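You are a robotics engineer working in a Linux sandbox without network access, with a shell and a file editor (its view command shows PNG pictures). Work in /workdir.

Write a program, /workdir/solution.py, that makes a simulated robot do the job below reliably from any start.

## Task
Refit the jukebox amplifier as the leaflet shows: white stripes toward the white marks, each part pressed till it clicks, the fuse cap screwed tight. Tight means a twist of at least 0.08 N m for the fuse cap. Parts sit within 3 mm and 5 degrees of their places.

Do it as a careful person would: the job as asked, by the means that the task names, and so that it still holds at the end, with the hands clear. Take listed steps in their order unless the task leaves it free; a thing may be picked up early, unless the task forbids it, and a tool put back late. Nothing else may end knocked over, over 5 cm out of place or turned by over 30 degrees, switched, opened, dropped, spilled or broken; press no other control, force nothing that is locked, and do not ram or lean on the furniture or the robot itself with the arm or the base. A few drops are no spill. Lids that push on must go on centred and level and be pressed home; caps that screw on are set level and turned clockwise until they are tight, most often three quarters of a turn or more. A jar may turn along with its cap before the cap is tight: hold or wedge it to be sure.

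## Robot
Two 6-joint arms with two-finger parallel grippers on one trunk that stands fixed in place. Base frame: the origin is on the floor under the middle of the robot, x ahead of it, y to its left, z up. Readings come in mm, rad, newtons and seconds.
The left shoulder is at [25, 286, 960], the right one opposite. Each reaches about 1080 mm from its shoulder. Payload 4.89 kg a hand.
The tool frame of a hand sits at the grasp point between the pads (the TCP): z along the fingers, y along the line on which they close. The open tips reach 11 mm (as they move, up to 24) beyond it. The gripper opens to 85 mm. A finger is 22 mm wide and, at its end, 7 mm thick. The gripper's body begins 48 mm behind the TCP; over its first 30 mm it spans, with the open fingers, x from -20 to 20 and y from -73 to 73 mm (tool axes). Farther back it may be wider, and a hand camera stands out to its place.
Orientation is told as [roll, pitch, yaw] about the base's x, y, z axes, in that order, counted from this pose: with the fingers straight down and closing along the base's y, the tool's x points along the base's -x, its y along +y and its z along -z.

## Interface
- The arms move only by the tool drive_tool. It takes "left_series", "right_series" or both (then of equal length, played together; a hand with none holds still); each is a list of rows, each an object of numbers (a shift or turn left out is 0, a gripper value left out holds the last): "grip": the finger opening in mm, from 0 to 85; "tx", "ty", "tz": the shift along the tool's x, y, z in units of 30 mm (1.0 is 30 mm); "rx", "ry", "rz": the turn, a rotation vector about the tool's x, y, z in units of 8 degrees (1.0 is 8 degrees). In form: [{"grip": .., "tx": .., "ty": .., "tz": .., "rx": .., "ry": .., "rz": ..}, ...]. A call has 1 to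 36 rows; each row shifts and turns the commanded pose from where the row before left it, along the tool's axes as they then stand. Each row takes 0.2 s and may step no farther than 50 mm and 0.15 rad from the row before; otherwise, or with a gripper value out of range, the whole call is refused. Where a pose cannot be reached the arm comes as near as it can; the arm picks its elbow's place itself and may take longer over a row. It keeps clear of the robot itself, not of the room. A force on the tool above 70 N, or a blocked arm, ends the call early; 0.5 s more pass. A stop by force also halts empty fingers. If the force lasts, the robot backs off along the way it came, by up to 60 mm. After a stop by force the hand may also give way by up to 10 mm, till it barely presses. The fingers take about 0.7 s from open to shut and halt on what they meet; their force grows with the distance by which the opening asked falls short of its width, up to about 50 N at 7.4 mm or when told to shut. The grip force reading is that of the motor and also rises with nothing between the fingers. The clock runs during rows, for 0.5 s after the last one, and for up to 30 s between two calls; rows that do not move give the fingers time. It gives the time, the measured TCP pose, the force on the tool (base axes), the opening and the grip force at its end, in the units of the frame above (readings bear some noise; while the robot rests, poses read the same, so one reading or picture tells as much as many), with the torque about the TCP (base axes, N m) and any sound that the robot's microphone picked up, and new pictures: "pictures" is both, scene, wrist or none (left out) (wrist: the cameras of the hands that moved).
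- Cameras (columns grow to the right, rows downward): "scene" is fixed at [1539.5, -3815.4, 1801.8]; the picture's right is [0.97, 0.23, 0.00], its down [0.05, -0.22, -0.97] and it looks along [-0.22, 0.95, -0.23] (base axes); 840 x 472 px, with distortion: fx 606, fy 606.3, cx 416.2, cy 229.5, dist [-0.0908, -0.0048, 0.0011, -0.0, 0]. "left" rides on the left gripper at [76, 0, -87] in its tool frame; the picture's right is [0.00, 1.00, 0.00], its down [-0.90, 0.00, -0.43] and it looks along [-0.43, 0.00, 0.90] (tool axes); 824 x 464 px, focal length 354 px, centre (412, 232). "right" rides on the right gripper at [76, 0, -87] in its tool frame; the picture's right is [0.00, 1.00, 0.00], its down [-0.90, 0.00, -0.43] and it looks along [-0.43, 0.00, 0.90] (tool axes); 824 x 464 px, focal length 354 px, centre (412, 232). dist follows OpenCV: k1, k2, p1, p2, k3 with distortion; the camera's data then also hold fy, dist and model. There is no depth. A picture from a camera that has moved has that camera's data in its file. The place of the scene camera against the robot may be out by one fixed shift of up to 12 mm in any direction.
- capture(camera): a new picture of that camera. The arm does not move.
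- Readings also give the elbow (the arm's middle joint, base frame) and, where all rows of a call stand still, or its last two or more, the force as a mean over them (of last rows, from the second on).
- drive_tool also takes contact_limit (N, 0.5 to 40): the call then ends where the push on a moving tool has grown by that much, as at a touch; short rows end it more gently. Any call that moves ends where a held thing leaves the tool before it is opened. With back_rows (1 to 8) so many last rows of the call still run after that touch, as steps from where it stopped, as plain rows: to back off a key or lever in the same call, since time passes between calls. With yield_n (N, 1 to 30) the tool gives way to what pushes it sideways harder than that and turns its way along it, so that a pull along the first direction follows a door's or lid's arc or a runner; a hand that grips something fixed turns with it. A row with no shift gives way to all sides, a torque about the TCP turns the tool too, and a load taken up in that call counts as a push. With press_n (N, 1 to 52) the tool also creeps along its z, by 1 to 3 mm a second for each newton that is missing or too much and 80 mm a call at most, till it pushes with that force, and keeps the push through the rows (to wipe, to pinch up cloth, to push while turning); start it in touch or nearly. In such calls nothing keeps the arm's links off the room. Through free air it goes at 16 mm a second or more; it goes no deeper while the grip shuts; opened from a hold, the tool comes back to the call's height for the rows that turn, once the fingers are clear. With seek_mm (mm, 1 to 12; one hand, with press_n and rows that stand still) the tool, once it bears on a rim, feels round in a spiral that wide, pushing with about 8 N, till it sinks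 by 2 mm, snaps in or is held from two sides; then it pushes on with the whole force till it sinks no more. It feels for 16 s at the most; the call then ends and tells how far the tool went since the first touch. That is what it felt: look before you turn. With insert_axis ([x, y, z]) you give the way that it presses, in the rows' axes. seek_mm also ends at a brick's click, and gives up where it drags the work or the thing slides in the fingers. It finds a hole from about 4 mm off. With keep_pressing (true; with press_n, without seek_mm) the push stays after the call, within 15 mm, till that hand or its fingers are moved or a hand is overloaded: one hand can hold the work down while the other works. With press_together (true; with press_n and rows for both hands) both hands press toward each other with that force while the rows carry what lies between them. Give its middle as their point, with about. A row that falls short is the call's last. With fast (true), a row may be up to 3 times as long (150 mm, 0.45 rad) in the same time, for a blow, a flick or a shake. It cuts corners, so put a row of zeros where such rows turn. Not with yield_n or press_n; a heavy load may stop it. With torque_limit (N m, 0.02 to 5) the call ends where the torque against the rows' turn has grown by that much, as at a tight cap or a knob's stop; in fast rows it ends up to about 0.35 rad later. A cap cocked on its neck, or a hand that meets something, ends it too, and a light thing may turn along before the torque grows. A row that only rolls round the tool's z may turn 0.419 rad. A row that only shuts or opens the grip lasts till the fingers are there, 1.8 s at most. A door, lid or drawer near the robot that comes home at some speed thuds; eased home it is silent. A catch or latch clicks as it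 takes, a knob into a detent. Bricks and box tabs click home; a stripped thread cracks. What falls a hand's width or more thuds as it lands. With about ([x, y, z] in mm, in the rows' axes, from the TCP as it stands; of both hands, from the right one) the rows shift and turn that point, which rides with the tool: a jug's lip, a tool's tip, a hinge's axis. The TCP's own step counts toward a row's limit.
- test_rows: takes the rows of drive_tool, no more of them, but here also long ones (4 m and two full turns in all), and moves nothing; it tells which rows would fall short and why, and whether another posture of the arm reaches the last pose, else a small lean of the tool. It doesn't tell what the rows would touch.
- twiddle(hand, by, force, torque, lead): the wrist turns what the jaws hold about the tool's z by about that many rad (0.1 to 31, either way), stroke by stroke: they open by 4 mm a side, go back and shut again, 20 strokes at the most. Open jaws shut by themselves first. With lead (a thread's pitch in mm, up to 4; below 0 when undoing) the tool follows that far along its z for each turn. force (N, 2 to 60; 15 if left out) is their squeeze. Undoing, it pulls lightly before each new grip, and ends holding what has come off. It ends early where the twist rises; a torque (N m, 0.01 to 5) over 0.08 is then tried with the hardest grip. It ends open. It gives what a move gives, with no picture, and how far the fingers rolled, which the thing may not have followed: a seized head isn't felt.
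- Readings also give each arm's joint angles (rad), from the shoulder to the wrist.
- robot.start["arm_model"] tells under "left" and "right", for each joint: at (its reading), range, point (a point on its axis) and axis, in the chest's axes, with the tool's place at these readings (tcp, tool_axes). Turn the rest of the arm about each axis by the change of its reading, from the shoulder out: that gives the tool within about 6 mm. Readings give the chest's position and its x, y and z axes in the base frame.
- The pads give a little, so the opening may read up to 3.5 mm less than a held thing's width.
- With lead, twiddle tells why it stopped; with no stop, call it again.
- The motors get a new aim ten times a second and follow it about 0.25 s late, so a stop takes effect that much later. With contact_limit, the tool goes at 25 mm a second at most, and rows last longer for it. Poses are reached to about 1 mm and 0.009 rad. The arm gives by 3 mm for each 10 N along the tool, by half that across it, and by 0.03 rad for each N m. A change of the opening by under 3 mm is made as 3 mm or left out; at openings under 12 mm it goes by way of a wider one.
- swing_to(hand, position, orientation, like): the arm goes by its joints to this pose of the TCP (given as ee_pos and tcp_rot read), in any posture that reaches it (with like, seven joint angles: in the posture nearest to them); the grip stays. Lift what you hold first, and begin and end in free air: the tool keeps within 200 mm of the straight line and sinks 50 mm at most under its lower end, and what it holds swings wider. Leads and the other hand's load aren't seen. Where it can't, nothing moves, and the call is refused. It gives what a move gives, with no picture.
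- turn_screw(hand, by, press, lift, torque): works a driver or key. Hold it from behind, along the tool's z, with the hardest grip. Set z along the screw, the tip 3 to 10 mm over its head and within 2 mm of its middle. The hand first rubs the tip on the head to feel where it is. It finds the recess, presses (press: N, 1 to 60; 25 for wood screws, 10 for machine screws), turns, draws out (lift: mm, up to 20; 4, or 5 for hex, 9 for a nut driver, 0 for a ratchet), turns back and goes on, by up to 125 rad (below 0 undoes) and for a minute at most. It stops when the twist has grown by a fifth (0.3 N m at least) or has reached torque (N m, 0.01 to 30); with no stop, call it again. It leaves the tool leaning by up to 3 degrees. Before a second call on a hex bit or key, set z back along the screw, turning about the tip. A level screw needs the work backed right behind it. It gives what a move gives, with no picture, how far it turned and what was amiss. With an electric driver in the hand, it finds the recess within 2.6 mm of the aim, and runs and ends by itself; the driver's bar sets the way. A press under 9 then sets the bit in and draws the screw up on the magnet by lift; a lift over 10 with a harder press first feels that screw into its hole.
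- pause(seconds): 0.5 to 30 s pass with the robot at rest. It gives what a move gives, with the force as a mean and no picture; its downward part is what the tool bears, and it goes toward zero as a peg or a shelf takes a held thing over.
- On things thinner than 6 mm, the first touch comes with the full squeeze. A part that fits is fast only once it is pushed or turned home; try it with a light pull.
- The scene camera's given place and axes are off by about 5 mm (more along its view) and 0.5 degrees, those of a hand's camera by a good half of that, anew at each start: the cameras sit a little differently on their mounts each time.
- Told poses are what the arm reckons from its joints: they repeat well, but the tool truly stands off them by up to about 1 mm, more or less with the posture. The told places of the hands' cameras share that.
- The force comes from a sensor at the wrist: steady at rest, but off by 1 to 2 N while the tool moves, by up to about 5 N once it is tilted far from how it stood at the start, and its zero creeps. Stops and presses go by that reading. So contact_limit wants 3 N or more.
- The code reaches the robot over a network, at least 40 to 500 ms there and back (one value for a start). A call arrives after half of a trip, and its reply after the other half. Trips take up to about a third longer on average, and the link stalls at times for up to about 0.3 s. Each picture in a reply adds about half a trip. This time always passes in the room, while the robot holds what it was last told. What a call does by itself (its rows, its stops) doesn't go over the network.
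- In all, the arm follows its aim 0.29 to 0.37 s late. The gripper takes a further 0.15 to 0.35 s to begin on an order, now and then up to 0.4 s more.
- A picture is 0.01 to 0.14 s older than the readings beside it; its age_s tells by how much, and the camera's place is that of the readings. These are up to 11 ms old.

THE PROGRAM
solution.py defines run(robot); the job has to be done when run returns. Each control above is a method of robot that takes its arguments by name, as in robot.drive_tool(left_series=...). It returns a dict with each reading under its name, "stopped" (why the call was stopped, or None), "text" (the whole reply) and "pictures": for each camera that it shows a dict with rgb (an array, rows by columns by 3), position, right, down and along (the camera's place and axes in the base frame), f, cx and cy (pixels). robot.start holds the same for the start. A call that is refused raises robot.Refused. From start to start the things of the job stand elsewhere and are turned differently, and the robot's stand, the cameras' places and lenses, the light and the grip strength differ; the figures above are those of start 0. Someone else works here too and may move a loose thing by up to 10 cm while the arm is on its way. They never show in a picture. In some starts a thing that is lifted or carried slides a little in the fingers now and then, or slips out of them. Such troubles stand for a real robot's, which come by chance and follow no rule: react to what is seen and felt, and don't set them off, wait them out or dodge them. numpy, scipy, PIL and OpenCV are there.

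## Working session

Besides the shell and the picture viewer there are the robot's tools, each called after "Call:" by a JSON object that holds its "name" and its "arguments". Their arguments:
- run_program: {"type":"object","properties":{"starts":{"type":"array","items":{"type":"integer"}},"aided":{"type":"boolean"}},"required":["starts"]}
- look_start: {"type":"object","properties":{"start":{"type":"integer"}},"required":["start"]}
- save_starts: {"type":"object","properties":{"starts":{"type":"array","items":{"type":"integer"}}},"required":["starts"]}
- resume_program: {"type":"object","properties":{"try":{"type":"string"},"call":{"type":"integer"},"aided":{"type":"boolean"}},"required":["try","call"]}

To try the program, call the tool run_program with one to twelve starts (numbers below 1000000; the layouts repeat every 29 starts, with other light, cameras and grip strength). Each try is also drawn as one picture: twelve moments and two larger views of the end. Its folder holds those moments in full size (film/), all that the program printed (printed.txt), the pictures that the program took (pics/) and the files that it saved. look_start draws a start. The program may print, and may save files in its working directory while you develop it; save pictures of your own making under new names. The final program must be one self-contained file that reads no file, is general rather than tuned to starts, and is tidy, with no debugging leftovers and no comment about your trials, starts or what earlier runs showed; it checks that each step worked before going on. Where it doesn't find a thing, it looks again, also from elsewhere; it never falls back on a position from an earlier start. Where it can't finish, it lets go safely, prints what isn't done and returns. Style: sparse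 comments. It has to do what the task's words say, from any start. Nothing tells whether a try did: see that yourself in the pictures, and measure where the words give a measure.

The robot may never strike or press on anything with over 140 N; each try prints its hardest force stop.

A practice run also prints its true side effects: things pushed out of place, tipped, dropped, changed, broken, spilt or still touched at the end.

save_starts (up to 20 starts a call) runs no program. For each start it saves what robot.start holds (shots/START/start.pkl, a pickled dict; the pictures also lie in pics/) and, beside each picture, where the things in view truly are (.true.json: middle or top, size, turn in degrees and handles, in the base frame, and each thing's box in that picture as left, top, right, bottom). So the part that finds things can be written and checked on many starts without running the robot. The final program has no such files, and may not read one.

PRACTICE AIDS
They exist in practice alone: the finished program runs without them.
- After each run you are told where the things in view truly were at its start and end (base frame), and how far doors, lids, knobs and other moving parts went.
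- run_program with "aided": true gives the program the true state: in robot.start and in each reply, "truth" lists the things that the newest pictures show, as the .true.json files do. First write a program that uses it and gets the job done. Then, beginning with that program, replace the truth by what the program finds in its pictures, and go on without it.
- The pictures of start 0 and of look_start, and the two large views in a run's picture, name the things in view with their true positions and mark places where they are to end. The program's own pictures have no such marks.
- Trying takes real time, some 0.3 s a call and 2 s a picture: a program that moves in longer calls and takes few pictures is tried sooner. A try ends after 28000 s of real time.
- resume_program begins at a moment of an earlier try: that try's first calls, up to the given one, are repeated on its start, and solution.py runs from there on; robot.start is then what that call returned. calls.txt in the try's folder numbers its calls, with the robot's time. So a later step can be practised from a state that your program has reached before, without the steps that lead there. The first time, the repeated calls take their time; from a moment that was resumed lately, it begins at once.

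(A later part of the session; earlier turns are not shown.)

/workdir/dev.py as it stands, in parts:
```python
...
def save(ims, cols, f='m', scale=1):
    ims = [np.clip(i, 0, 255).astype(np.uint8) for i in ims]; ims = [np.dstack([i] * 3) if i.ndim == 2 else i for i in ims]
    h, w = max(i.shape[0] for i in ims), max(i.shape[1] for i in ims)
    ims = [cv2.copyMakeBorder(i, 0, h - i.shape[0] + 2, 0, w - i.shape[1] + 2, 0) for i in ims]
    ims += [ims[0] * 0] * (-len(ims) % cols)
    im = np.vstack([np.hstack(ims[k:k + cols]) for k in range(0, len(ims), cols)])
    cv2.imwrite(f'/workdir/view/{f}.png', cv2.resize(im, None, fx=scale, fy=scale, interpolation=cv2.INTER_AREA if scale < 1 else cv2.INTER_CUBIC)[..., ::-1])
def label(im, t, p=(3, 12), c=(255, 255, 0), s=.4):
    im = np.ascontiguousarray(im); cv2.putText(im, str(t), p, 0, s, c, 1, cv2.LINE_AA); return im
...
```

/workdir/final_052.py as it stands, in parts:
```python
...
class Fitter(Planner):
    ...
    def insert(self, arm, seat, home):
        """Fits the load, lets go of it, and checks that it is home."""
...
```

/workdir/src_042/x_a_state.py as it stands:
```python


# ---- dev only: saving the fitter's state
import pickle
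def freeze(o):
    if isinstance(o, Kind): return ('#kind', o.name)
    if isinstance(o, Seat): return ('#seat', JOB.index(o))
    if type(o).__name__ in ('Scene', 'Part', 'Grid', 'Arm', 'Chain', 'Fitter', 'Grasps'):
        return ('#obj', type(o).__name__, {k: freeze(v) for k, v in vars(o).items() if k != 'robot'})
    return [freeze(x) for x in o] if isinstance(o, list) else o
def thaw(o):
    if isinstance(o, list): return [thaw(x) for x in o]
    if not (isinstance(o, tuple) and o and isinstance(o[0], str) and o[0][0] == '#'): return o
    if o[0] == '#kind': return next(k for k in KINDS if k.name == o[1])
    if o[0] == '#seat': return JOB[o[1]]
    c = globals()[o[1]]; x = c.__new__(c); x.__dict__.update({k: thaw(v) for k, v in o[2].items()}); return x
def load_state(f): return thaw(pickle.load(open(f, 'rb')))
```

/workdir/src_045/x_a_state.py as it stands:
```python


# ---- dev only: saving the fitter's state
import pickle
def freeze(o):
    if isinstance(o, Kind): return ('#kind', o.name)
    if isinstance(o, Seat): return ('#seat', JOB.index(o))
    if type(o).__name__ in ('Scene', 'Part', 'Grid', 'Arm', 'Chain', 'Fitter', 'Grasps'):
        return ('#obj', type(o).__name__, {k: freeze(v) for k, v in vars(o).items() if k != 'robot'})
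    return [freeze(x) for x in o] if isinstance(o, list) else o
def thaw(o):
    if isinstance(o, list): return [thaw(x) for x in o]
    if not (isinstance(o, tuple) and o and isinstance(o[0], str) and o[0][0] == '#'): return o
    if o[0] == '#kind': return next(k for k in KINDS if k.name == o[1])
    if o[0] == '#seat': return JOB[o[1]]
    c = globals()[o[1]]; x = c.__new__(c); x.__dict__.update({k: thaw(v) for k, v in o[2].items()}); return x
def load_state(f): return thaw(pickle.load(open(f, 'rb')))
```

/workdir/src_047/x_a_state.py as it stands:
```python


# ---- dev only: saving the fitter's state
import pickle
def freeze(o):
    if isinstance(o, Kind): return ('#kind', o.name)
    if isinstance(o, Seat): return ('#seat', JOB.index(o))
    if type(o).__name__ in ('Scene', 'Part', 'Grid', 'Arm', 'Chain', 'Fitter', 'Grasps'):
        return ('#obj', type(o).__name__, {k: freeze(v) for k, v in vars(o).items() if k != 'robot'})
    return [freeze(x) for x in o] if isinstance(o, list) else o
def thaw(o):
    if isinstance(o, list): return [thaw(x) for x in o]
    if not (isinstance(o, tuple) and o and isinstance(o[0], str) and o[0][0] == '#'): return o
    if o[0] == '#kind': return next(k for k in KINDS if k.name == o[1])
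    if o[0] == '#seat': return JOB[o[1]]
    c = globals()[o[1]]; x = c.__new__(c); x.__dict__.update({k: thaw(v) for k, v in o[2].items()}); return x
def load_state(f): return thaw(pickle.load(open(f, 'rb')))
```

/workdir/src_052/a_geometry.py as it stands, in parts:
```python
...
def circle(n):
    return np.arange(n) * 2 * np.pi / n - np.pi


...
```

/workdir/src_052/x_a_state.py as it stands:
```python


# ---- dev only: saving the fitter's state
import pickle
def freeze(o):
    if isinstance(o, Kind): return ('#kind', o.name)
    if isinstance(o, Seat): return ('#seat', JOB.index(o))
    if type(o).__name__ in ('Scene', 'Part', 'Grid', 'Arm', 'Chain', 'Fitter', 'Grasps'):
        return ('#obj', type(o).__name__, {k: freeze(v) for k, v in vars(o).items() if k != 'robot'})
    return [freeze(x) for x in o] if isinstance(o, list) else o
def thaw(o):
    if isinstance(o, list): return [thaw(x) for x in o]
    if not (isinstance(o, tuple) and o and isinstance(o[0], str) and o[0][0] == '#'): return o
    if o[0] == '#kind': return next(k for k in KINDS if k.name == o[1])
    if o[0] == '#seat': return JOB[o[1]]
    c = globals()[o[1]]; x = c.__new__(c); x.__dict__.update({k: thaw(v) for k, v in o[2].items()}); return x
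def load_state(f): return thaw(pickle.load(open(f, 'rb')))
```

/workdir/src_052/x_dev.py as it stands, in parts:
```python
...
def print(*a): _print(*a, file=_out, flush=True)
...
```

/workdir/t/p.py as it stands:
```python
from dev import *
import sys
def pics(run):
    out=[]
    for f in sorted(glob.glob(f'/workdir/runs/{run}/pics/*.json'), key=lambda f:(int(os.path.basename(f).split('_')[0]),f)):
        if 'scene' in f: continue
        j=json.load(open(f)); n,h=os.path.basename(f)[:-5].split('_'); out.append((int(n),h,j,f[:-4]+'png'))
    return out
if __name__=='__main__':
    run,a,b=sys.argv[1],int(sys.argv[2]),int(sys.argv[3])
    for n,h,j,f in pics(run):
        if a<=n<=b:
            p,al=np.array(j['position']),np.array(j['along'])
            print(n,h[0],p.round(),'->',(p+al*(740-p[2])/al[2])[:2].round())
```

```bash
cd /workdir && ls runs | tr '\n' ' ' | cut -c1-3000; for f in runs/0[3-5]*/trace.txt; do if grep -q "slipped\|left the" $f; then echo "== $f"; grep -n -B4 -A3 "slipped" $f | cut -c1-170; fi; done | head -150
```

```text
019_start0 019_start1 019_start10 019_start11 019_start2 019_start3 019_start4 019_start5 019_start6 019_start7 019_start8 019_start9 020_start12 020_start13 020_start14 020_start15 020_start16 020_start17 020_start18 020_start19 020_start20 021_start21 021_start22 021_start23 021_start24 021_start25 021_start26 021_start27 021_start28 022_start0 023_start1 023_start10 023_start11 023_start14 023_start19 023_start2 023_start23 023_start28 023_start4 023_start5 023_start6 023_start8 024_start0 024_start1 024_start11 024_start19 024_start2 024_start23 024_start4 024_start6 025_start1 026_start1 027_start1 028_start1 029_start0 030_start0 031_start0 032_start0 033_start1 033_start11 033_start15 033_start19 033_start25 033_start5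 033_start6 033_start8 034_start11 034_start14 034_start15 034_start20 034_start24 034_start28 034_start3 034_start7 035_start14 036_start28 037_start28 038_start14 038_start24 038_start28 038_start3 038_start38 038_start39 038_start41 038_start42 038_start52 039_start45 039_start46 039_start47 039_start50 039_start51 039_start55 039_start56 039_start58 039_start60 039_start62 040_start62 041_start62 042_start34 042_start40 042_start44 042_start46 042_start49 042_start54 042_start56 042_start58 042_start60 042_start62 043_start60 044_start60 045_start30 045_start35 045_start36 045_start37 045_start48 045_start53 045_start57 045_start63 045_start72 045_start87 046_start200 046_start201 046_start202 046_start203 046_start204 046_start205 046_start206 046_start207 046_start208 046_start209 047_start206 047_start208 047_start303 047_start304 047_start308 047_start309 047_start312 047_start313 047_start314 047_start34 048_start308 049_start208 050_start208 051_start208 052_start400 052_start401 052_start402 052_start403 052_start404 052_start405 052_start406 052_start407 052_start408 052_start409 
== runs/033_start15/trace.txt
41-    sockets [ 0.2 -0.1] err [-0.7  0.2  1.1] tilt 0/1 yaw -13/14.0
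42-   #185 r {'contact_limit': 3.5} z 838.2 F [0.2, 0.7, 0.3] w 9.7    the force on the tool changed by as much as 
43-  push #186-190 0s z -1.5 F [-1.2 -0.4  9. ]
44-   #191 r {'press_n': 10, 'seek_mm': 4} z 832.6 F [-0.4, 0.1, -0.5] w 0.0  [-3.2, 0.8, -5.5] stopped in row 5 (right hand): the held thing left the tool; the commanded
45:pilot bulb: the part slipped out
46- take_stock #193-207 28s table 730.0, 13 parts [('capacitor', 8), ('valve shield', 640)]
47-pilot bulb: none is in sight
48- take_stock #209-226 24s table 730.0, 15 parts [('valve shield', 640), ('capacitor', 6)]
== runs/034_start11/trace.txt
203-    still 0.72 err [ 0.6 -2.2 -3.6] tilt 97/94 yaw -37/-126.0
204-   #686 r {'contact_limit': 6} z 763.6 F [-2.2, -1.4, -0.8] w 42.1    the force on the tool changed by as much as 
205- hold #687-687 0s right w 34.3 foot [62.5 -0.  42. ] axis [-55.3   0.  -14.8]
206-   #688 r {} z 798.2 F [-1.8, -1.5, -1.4] w 0.0   stopped in row 5 (right hand): the held thing left the tool; the commanded pose is now the measured one
207:capacitor: the part slipped out
208- take_stock #690-703 15s table 727.9, 4 parts []
209- locate #704-710 1s 0.46 err [-0.5  0.1 -1.6] tilt 90/90 yaw -3/-138.0
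210- plan_pick #711-710 0s c 3.0 right p75 s71 w34 play 16
== runs/034_start24/trace.txt
6-    fit_held 0.76 moved [-1.  -0.1 -0.2] err [ 0.3  0.  -0.5] tilt 42/41 yaw -94/79.0
7-  hold #61-61 0s right w 10.4 foot [ 5.2  0.  43.3] axis [-15.5  -0.  -55.2]
8- hand_over #53-63 1s 
9-   #64 r {} z 837.2 F [-0.1, 0.5, -1.1] w 0.0   stopped in row 6 (right hand): the held thing left the tool; the commanded pose is now the measured one
10:pilot bulb: the part slipped out
11- take_stock #68-87 26s table 729.7, 14 parts [('valve shield', 5), ('valve shield', 7)]
12-pilot bulb: none is in sight
13- take_stock #89-103 20s table 729.7, 15 parts [('valve shield', 5), ('lamp cover', 1040), ('pilot bulb', 648)]
== runs/034_start7/trace.txt
220- plan_pick #743-742 0s c 1.1 right p105 s25 w33 play 16
221-    still 0.53 err [-0.1 -0.  -1.9] tilt 87/85 yaw 124/-139.0
222- hold #747-747 0s right w 32.7 foot [-22.7  -0.    9.4] axis [55.4  0.  14.6]
223-   #749 r {} z 792.7 F [-0.5, 0.6, 2.4] w 0.0   stopped in row 7 (right hand): the force on the tool passed its limit at 70 N (the readings are from after the stop); 
224:tall valve: the part slipped out
225- take_stock #751-768 10s table 730.6, 1 parts []
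226- locate #769-772 1s 0.44 err [-0.7 -0.7 -0.2] tilt 84/85 yaw 117/-143.0
227- plan_pick #773-772 0s c 1.0 right p135 s30 w32 play 16
== runs/038_start24/trace.txt
14- inspect #90-99 1s right w 9.7 foot [-2.9  0.1 44.4] axis [ -6.8  -0.3 -56.9]
15- hand_over #100-99 0s 
16-    fit_held 0.00 moved [0. 0. 0.] err [-0.6  0.2  1.2] tilt 51/38 yaw -109/75.0
17-   #107 l {} z 841.0 F [-2.4, -2.2, -2.3] w 0.0 thud  stopped in row 1 (right hand): the held thing left the tool; the commanded pose is now the measured one
18:pilot bulb: the part slipped out
19- take_stock #113-132 25s table 729.1, 15 parts []
20- locate #133-137 1s 0.60 err [-0.6 -0.2 -0.3] tilt 93/90 yaw -9/-96.0
21- plan_pick #138-137 3s c 7.1 left p45 s6 w10 play 8
== runs/038_start39/trace.txt
110- plan_pick #367-366 2s c 5.8 right p105 s4 w21 play 5
111-    still 0.39 err [-0.5 -0.2  1.2] tilt 89/90 yaw 125/-152.0
112- hold #371-371 0s right w 20.3 foot [-2.8  0.  18.8] axis [55.4 -0.  14.7]
113-   #372 r {} z 795.0 F [0.6, -1.0, 0.0] w 0.0   stopped in row 5 (right hand): the held thing left the tool; the commanded pose is now the measured one
114:small valve: the part slipped out
115- take_stock #374-389 26s table 731.2, 7 parts []
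116-small valve: none is in sight
117- take_stock #391-405 27s table 731.2, 8 parts []
== runs/038_start41/trace.txt
221- plan_pick #716-715 24s c 0.8 right p105 s42 w30 play 16
222-    still 0.61 err [ 1.  -1.5 -0.5] tilt 90/91 yaw -29/69.0
223- hold #720-720 0s right w 29.9 foot [-40.2  -0.    8.4] axis [55.4  0.  14.7]
224-   #721 r {} z 798.6 F [1.3, 0.9, -0.4] w 0.0   stopped in row 5 (right hand): the held thing left the tool; the commanded pose is now the measured one
225:output valve: the part slipped out
226- take_stock #723-744 12s table 729.9, 2 parts []
227- locate #745-748 1s 0.58 err [ 0.5 -0.5 -0.9] tilt 92/92 yaw 159/69.0
228- plan_pick #749-748 20s c 0.8 right p105 s42 w30 play 16
== runs/039_start46/trace.txt
170-    still 0.64 err [-0.1 -0.2  0.2] tilt 90/90 yaw 121/32.0
171- hold #557-557 0s left w 28.4 foot [ 6.8  0.  21.5] axis [49.6 -0.  28.6]
172-    fit_held 0.59 moved [ 0.4 -0.2 -0.4] err [-0.   1.   1.3] tilt 41/42 yaw 78/-13.0
173-   #565 r {'contact_limit': 6} z 866.2 F [-1.2, -0.5, -1.6] w 43.2   stopped in row 2 (left hand): the held thing left the tool; the commanded pose is now the measure
174:valve shield: the part slipped out
175-   #566 l {} z 1109.5 F [0.1, 1.0, -0.5] w 0.0 thud  None
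176- take_stock #568-584 26s table 730.0, 4 parts []
177-valve shield: none is in sight
== runs/039_start62/trace.txt
78-    still 0.67 err [-0.1  0.4 -1.1] tilt 1/0 yaw 43/37.0
79- hold #297-297 0s left w 24.9 foot [-0.3  0.  34.4] axis [ -0.2  -0.  -57.3]
80-   #300 ASTRAY left [ -1.3  -2.7 -16.7] 0.011 q [0.15, 0.55, 1.64, 2.18, 1.58, 0.9] [-0.76, -0.36, 1.95, 1.59, 1.57, -0.76]
81-   #301 l {} z 922.9 F [-0.5, -1.2, 1.3] w 0.0   stopped in row 4 (left hand): the held thing left the tool; the commanded pose is now the measured one
82:fuse cap: the part slipped out
83- take_stock #303-325 19s table 730.6, 11 parts [('fuse cap', 393)]
84-fuse cap: it is not where it was seen
85- take_stock #332-347 27s table 730.6, 11 parts [('valve shield', 5), ('fuse cap', 19)]
--
117-    still 0.15 err [  4.8  -8.5 -15.2] tilt 1/0 yaw -47/39.0
118- hold #480-480 0s left w 24.3 foot [ 0.2 -0.  35.5] axis [  0.1   0.  -57.3]
119-   #483 ASTRAY left [ -1.5  -0.1 -15.1] 0.036 q [0.14, 0.55, 1.68, 2.21, 1.57, 0.64] [-0.76, -0.36, 1.94, 1.59, 1.57, -0.76]
120-   #484 l {} z 918.8 F [1.0, -1.6, -1.5] w 0.0 thud   the held thing left the tool; the commanded 
121:fuse cap: the part slipped out
122-   #485 l {} z 1108.8 F [-0.1, -1.9, 0.8] w 0.0 thud, thud, thud  None
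123- take_stock #486-504 27s table 730.6, 6 parts [('valve shield', 5), ('valve shield', 7)]
124-fuse cap: none is in sight
== runs/042_start34/trace.txt
74- plan_pick #256-255 0s c 1.3 right p120 s15 w21 play 16
75-    still 0.58 err [ 0.5 -0.   1.2] tilt 91/90 yaw -108/-113.0
76- hold #260-260 0s right w 20.4 foot [-12.9  -0.   16.2] axis [49.6  0.  28.6]
77-   #262 r {} z 888.0 F [0.7, -0.9, -0.4] w 0.0   stopped in row 5 (right hand): the held thing left the tool; the commanded pose is now the measured one
78:small valve: the part slipped out
79- follow_chassis #264-270 0s [789.2  77.  731.2] 139.9 true [([789.0, 77.0, 787.0], 140.0)]
80- take_stock #271-286 19s table 731.2, 10 parts [('valve shield', 5)]
81- locate #287-292 1s 0.55 err [ 0.4 -0.   0.4] tilt 89/90 yaw -100/172.0
== runs/042_start60/trace.txt
19-    fit_held 0.49 moved [0.9 0.  1.7] err [-0.4 -0.1  0.8] tilt 47/41 yaw -140/76.0
20- inspect #138-146 1s left w 9.2 foot [ 3.7  0.  43.9] axis [ -7.5  -0.  -56.8]
21-    sockets [-0.7 -0.2] err [ 0.  -1.   0.5] tilt 0/6 yaw -169/56.0
22-   #151 l {'contact_limit': 3.5} z 838.1 F [0.1, 0.3, 0.3] w 0.0    the force on the tool changed by as much as 
23:pilot bulb: the part slipped out
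24- follow_chassis #156-160 0s [763.7 165.1 731. ] -44.0 true [([764.0, 165.0, 787.0], -44.0)]
25- take_stock #161-179 31s table 731.0, 15 parts []
26- locate #180-187 0s 0.39 err [0.9 0.7 2.2] tilt 0/0 yaw -134/49.0
== runs/045_start53/trace.txt
9-    fit_held 0.53 moved [ 1.5  0.  -0.2] err [-0.5 -2.2  0.4] tilt 57/64 yaw -48/140.0
10- inspect #66-78 1s right w 9.2 foot [-4.4  0.  42.6] axis [ 15.8  -0.  -55.1]
11-    sockets [-0.2  0.1] err [ 0.6 -0.6  2.7] tilt 0/8 yaw -9/172.0
12-   #84 r {'contact_limit': 3.5} z 836.9 F [0.7, -0.7, 0.8] w 0.0   stopped in row 6 (right hand): the force on the tool changed by as much as was asked; the commanded 
13:pilot bulb: the part slipped out
14- follow_chassis #89-95 0s [745.  157.3 731.3] 136.2 true [([747.0, 159.0, 787.0], 136.0)]
15- take_stock #96-124 22s table 731.3, 15 parts [('valve shield', 7)]
16- locate #125-128 0s 0.38 err [-1.6 -1.3  0.4] tilt 0/0 yaw 46/174.0
== runs/045_start72/trace.txt
```

```bash
cd /workdir && cat > solution.py <<'EOF'
def run(robot):
    s = robot.start
    print(s['text'][:900])
    for k in range(6):
        r = robot.capture(camera='right')
        print([(t['centre'], t.get('tilt'), t.get('yaw')) for t in r.get('truth') or [] if 'tall' in t['name']])
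        robot.pause(seconds=0.5)
EOF
```

```text
(no output)
```

Call:
{"name": "resume_program", "arguments": {"try": "052_start409", "call": 798, "aided": true}}

```text
start 409: the program ran to its end; ended at 1874 s after 12 calls; force stops 0; side effects: amp rectifier is still touched; picture: runs/053_start409/film.png
truly, at the start (base frame, mm): amplifier chassis middle [742.0, 171.0, 787.0], turned -41.0 degrees; cartridge fuse middle [793.0, -124.0, 750.0], turned -45.0 degrees; small valve middle [997.0, -15.0, 740.0], turned 64.0 degrees; small valve middle [764.0, -57.0, 740.0], turned 115.0 degrees; valve shield middle [521.0, 309.0, 744.0], turned -134.0 degrees; small valve middle [707.0, -7.0, 740.0], turned -131.0 degrees; valve shield middle [524.0, 57.0, 744.0], turned -44.0 degrees; capacitor middle [1015.0, -108.0, 747.0], turned 20.0 degrees; tall valve middle [923.0, -282.0, 753.0], turned -177.0 degrees; output valve middle [934.0, 39.0, 746.0], turned 59.0 degrees; output valve middle [660.0, -33.0, 746.0], turned -20.0 degrees; fuse cap middle [465.0, 70.0, 742.0], turned 156.0 degrees; pilot bulb middle [576.0, 119.0, 735.0], turned -67.0 degrees; lamp cover middle [649.0, 411.0, 741.0], turned 163.0 degrees; amplifier leaflet middle [921.0, 319.0, 863.0], turned -45.0 degrees; valve block middle [875.0, -119.0, 739.0], turned -45.0 degrees
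truly, at the end (base frame, mm): amplifier chassis middle [742.0, 171.0, 787.0], turned -41.0 degrees; small valve middle [610.0, 202.0, 811.0], turned 12.0 degrees; small valve middle [693.0, 130.0, 811.0], turned -131.0 degrees; valve shield middle [610.0, 202.0, 815.0], turned -51.0 degrees; small valve middle [651.0, 166.0, 811.0], turned 105.0 degrees; valve shield middle [651.0, 166.0, 815.0], turned 4.0 degrees; capacitor middle [787.0, 222.0, 825.0], turned -41.0 degrees; tall valve middle [929.0, -276.0, 798.0], turned -175.0 degrees; output valve middle [716.0, 194.0, 830.0], turned -41.0 degrees; output valve middle [769.0, 148.0, 830.0], turned -41.0 degrees; pilot bulb middle [738.0, 87.0, 799.0], turned -100.0 degrees; lamp cover middle [738.0, 87.0, 804.0], turned 70.0 degrees; round dog treat middle [963.0, -283.0, 736.0], turned -45.0 degrees; round dog treat middle [1011.0, -318.0, 736.0], turned -45.0 degrees; round dog treat middle [909.0, -329.0, 736.0], turned -45.0 degrees; round dog treat middle [962.0, -361.0, 736.0], turned -45.0 degrees
clock: 1866.9
left_ee_pos: [399.8, 558.8, 1110.3]
left_tcp_rot: [0.004, -0.001, 0.002]
left_force: [-0.4, 0.4, 0.4]
left_torque: [-0.07, -0.08, 0.01]
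left_width: 38.4
left_grasp_force: 0.1
left_joint angles: [-0.761, -0.363, 0.0, 1.948, 1.587, 1.573, -0.759]
left_elbow: [-43.9, 311.0, 1357.1]
right_ee_pos: [956.6, -274.3, 813.5]
right_tcp_rot: [0.002, -0.154, 0.068]
right_force: [0.3, -0.6, -0.5]
right_torque: [0.09, 0.02, -0.07]
right_width: 31.9
right_grasp_force: 41.5
right_joint angles: [0.01, 1.129, 0.0, 0.709, 1.991, 1.56, -0.056]
right_elbow: [443.9, -408.9, 1141.0]
right joints allow a turn about the tool's z of: [2.967, -2.967]
chest position: [-0.0, -0.0, 959.9]
chest axes: [[1.0, 0.0, 0.0], [0.0, 1.0, 0.0], [0.0, 0.0, 1.0]]
[([929.0, -276.0, 798.0], 99, -175.0)]
[([929.0, -276.0, 798.0], 99, -175.0)]
[([929.0, -276.0, 798.0], 99, -175.0)]
[([929.0, -276.0, 798.0], 99, -175.0)]
[([929.0, -276.0, 798.0], 99, -175.0)]
[([929.0, -276.0, 798.0], 99, -175.0)]
```

```bash
cd /workdir && cp final_052.py solution.py
```

```text
(no output)
```

```bash
cd /workdir && cmp solution.py final_052.py && cat > t/last.py <<'EOF'
from dev import *
sys.path.insert(0,'t')
from p import pics
ims=[]
for s in sys.argv[2:]:
    P=pics(f'{sys.argv[1]}_start{s}')
    for n,h,j,f in P[-2:]:
        ims.append(label(cv2.imread(f)[...,::-1].copy(),f'{s} {n}{h[0]}',(5,22),s=.8))
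save(ims,2,scale=.8)
EOF
./py t/last.py 052 401 405 408; grep -c . runs/052_start40[0-9]/printed.txt; grep -l pop runs/052_start40*/printed.txt
```

```text
runs/052_start400/printed.txt:1
runs/052_start401/printed.txt:3
runs/052_start402/printed.txt:2
runs/052_start403/printed.txt:2
runs/052_start404/printed.txt:3
runs/052_start405/printed.txt:1
runs/052_start406/printed.txt:1
runs/052_start407/printed.txt:4
runs/052_start408/printed.txt:5
runs/052_start409/printed.txt:18
```

View /workdir/view/m.png

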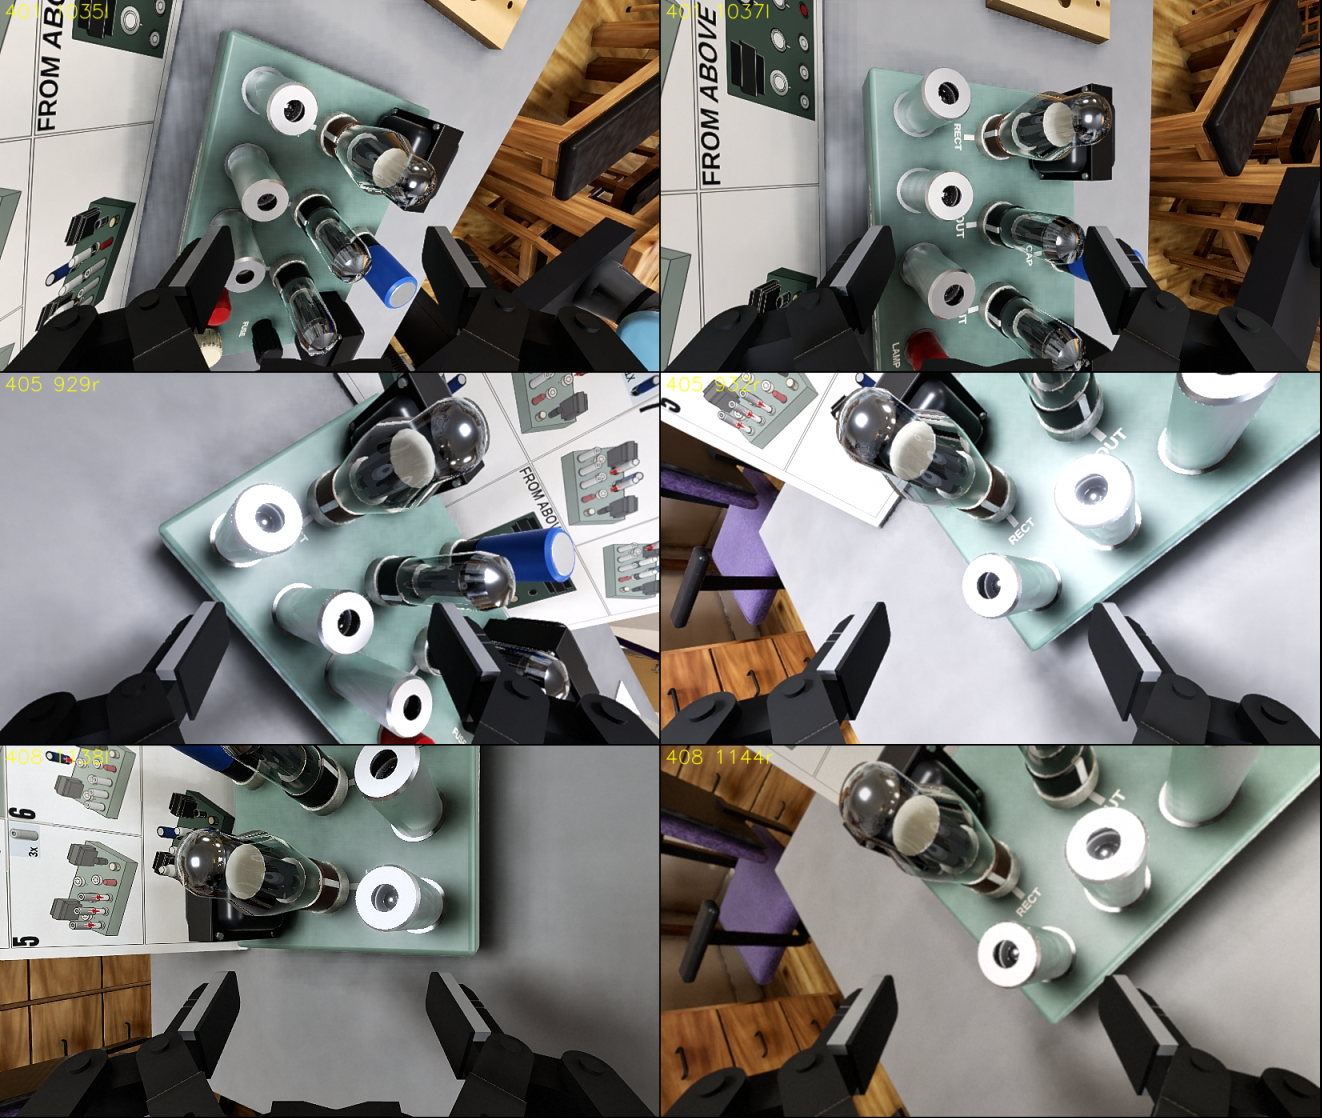

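```bash
cd /workdir && cat > t/at.py <<'EOF'
from dev import *
sys.path.insert(0,'t')
from p import pics
def shots(run,p,k=2,lo=0):
    out=[]
    for n,h,j,f in pics(run):
        d=np.array(p)-j['position']; z=d@j['along']
        if z>60 and n>=lo:
            x,y=j['cx']+j['f']*(d@j['right'])/z, j['cy']+j['f']*(d@j['down'])/z
            if 90<x<734 and 60<y<270 and z<300: out.append((n,h,f,x,y))
    return out[-k:]
ims=[]
for run,p in (('052_start408',(789,141,815)),('052_start405',(841,-6,809)),('052_start401',(671,241,809))):
    for n,h,f,x,y in shots(run,p):
        im=label(cv2.imread(f)[...,::-1].copy(),f'{run[-3:]} {n}{h[0]}',(5,22),s=.8); cv2.circle(im,(int(x),int(y)),45,(255,0,255),1); ims.append(im)
save(ims,2,scale=.8)
EOF
./py t/at.py
```

```text
(no output)
```

View /workdir/view/m.png

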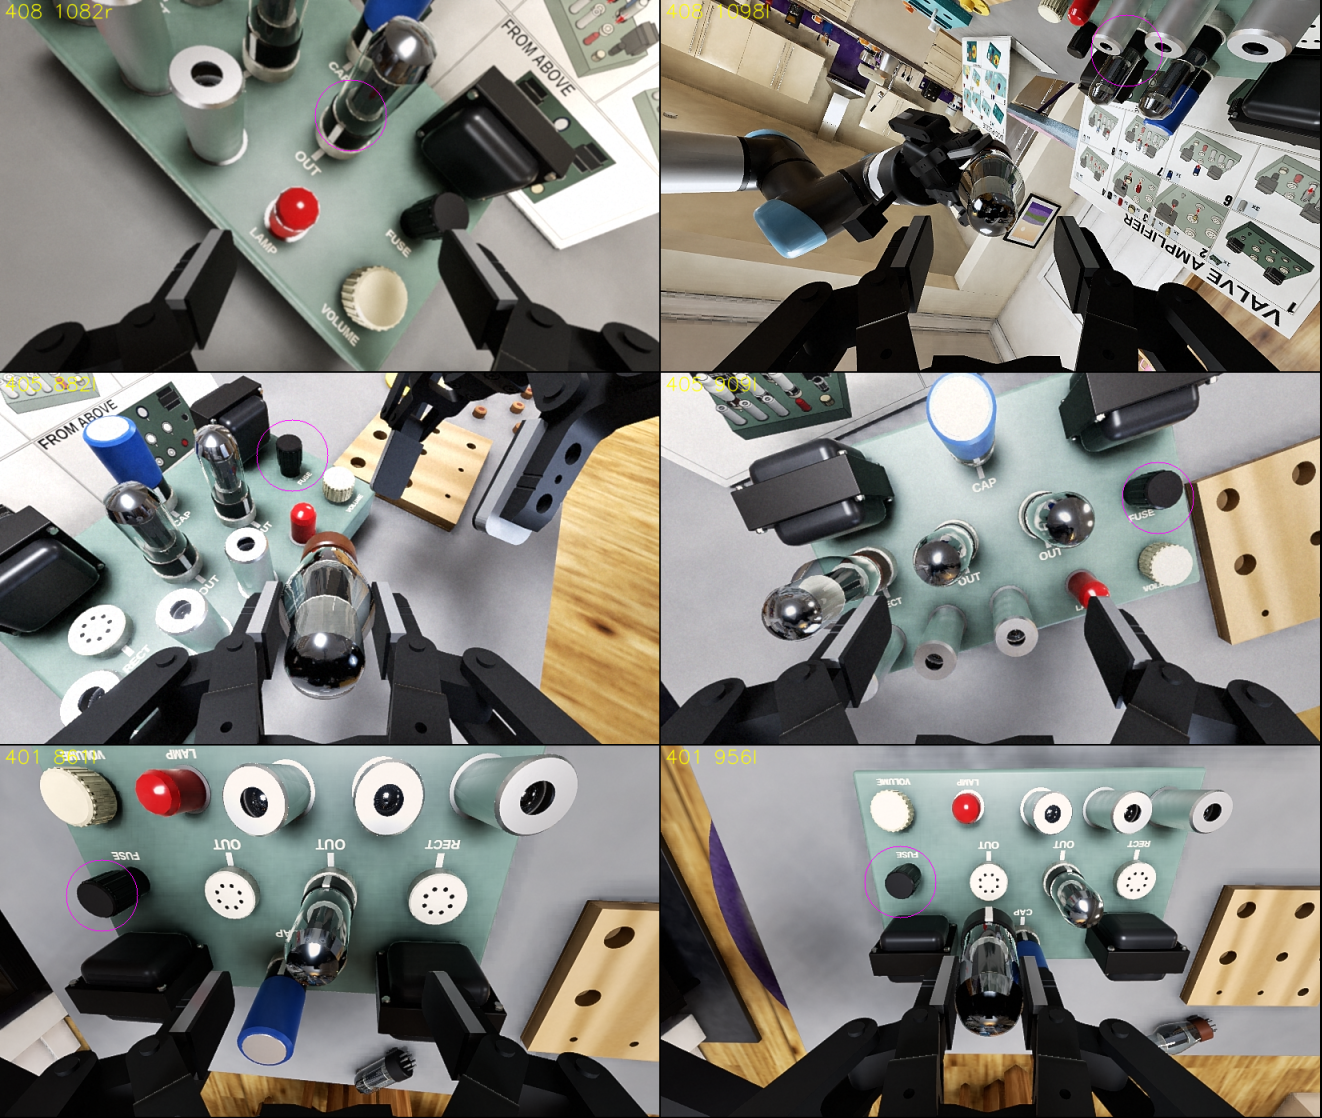

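```bash
cd /workdir && cmp solution.py final_052.py
```

```text
(no output)
```

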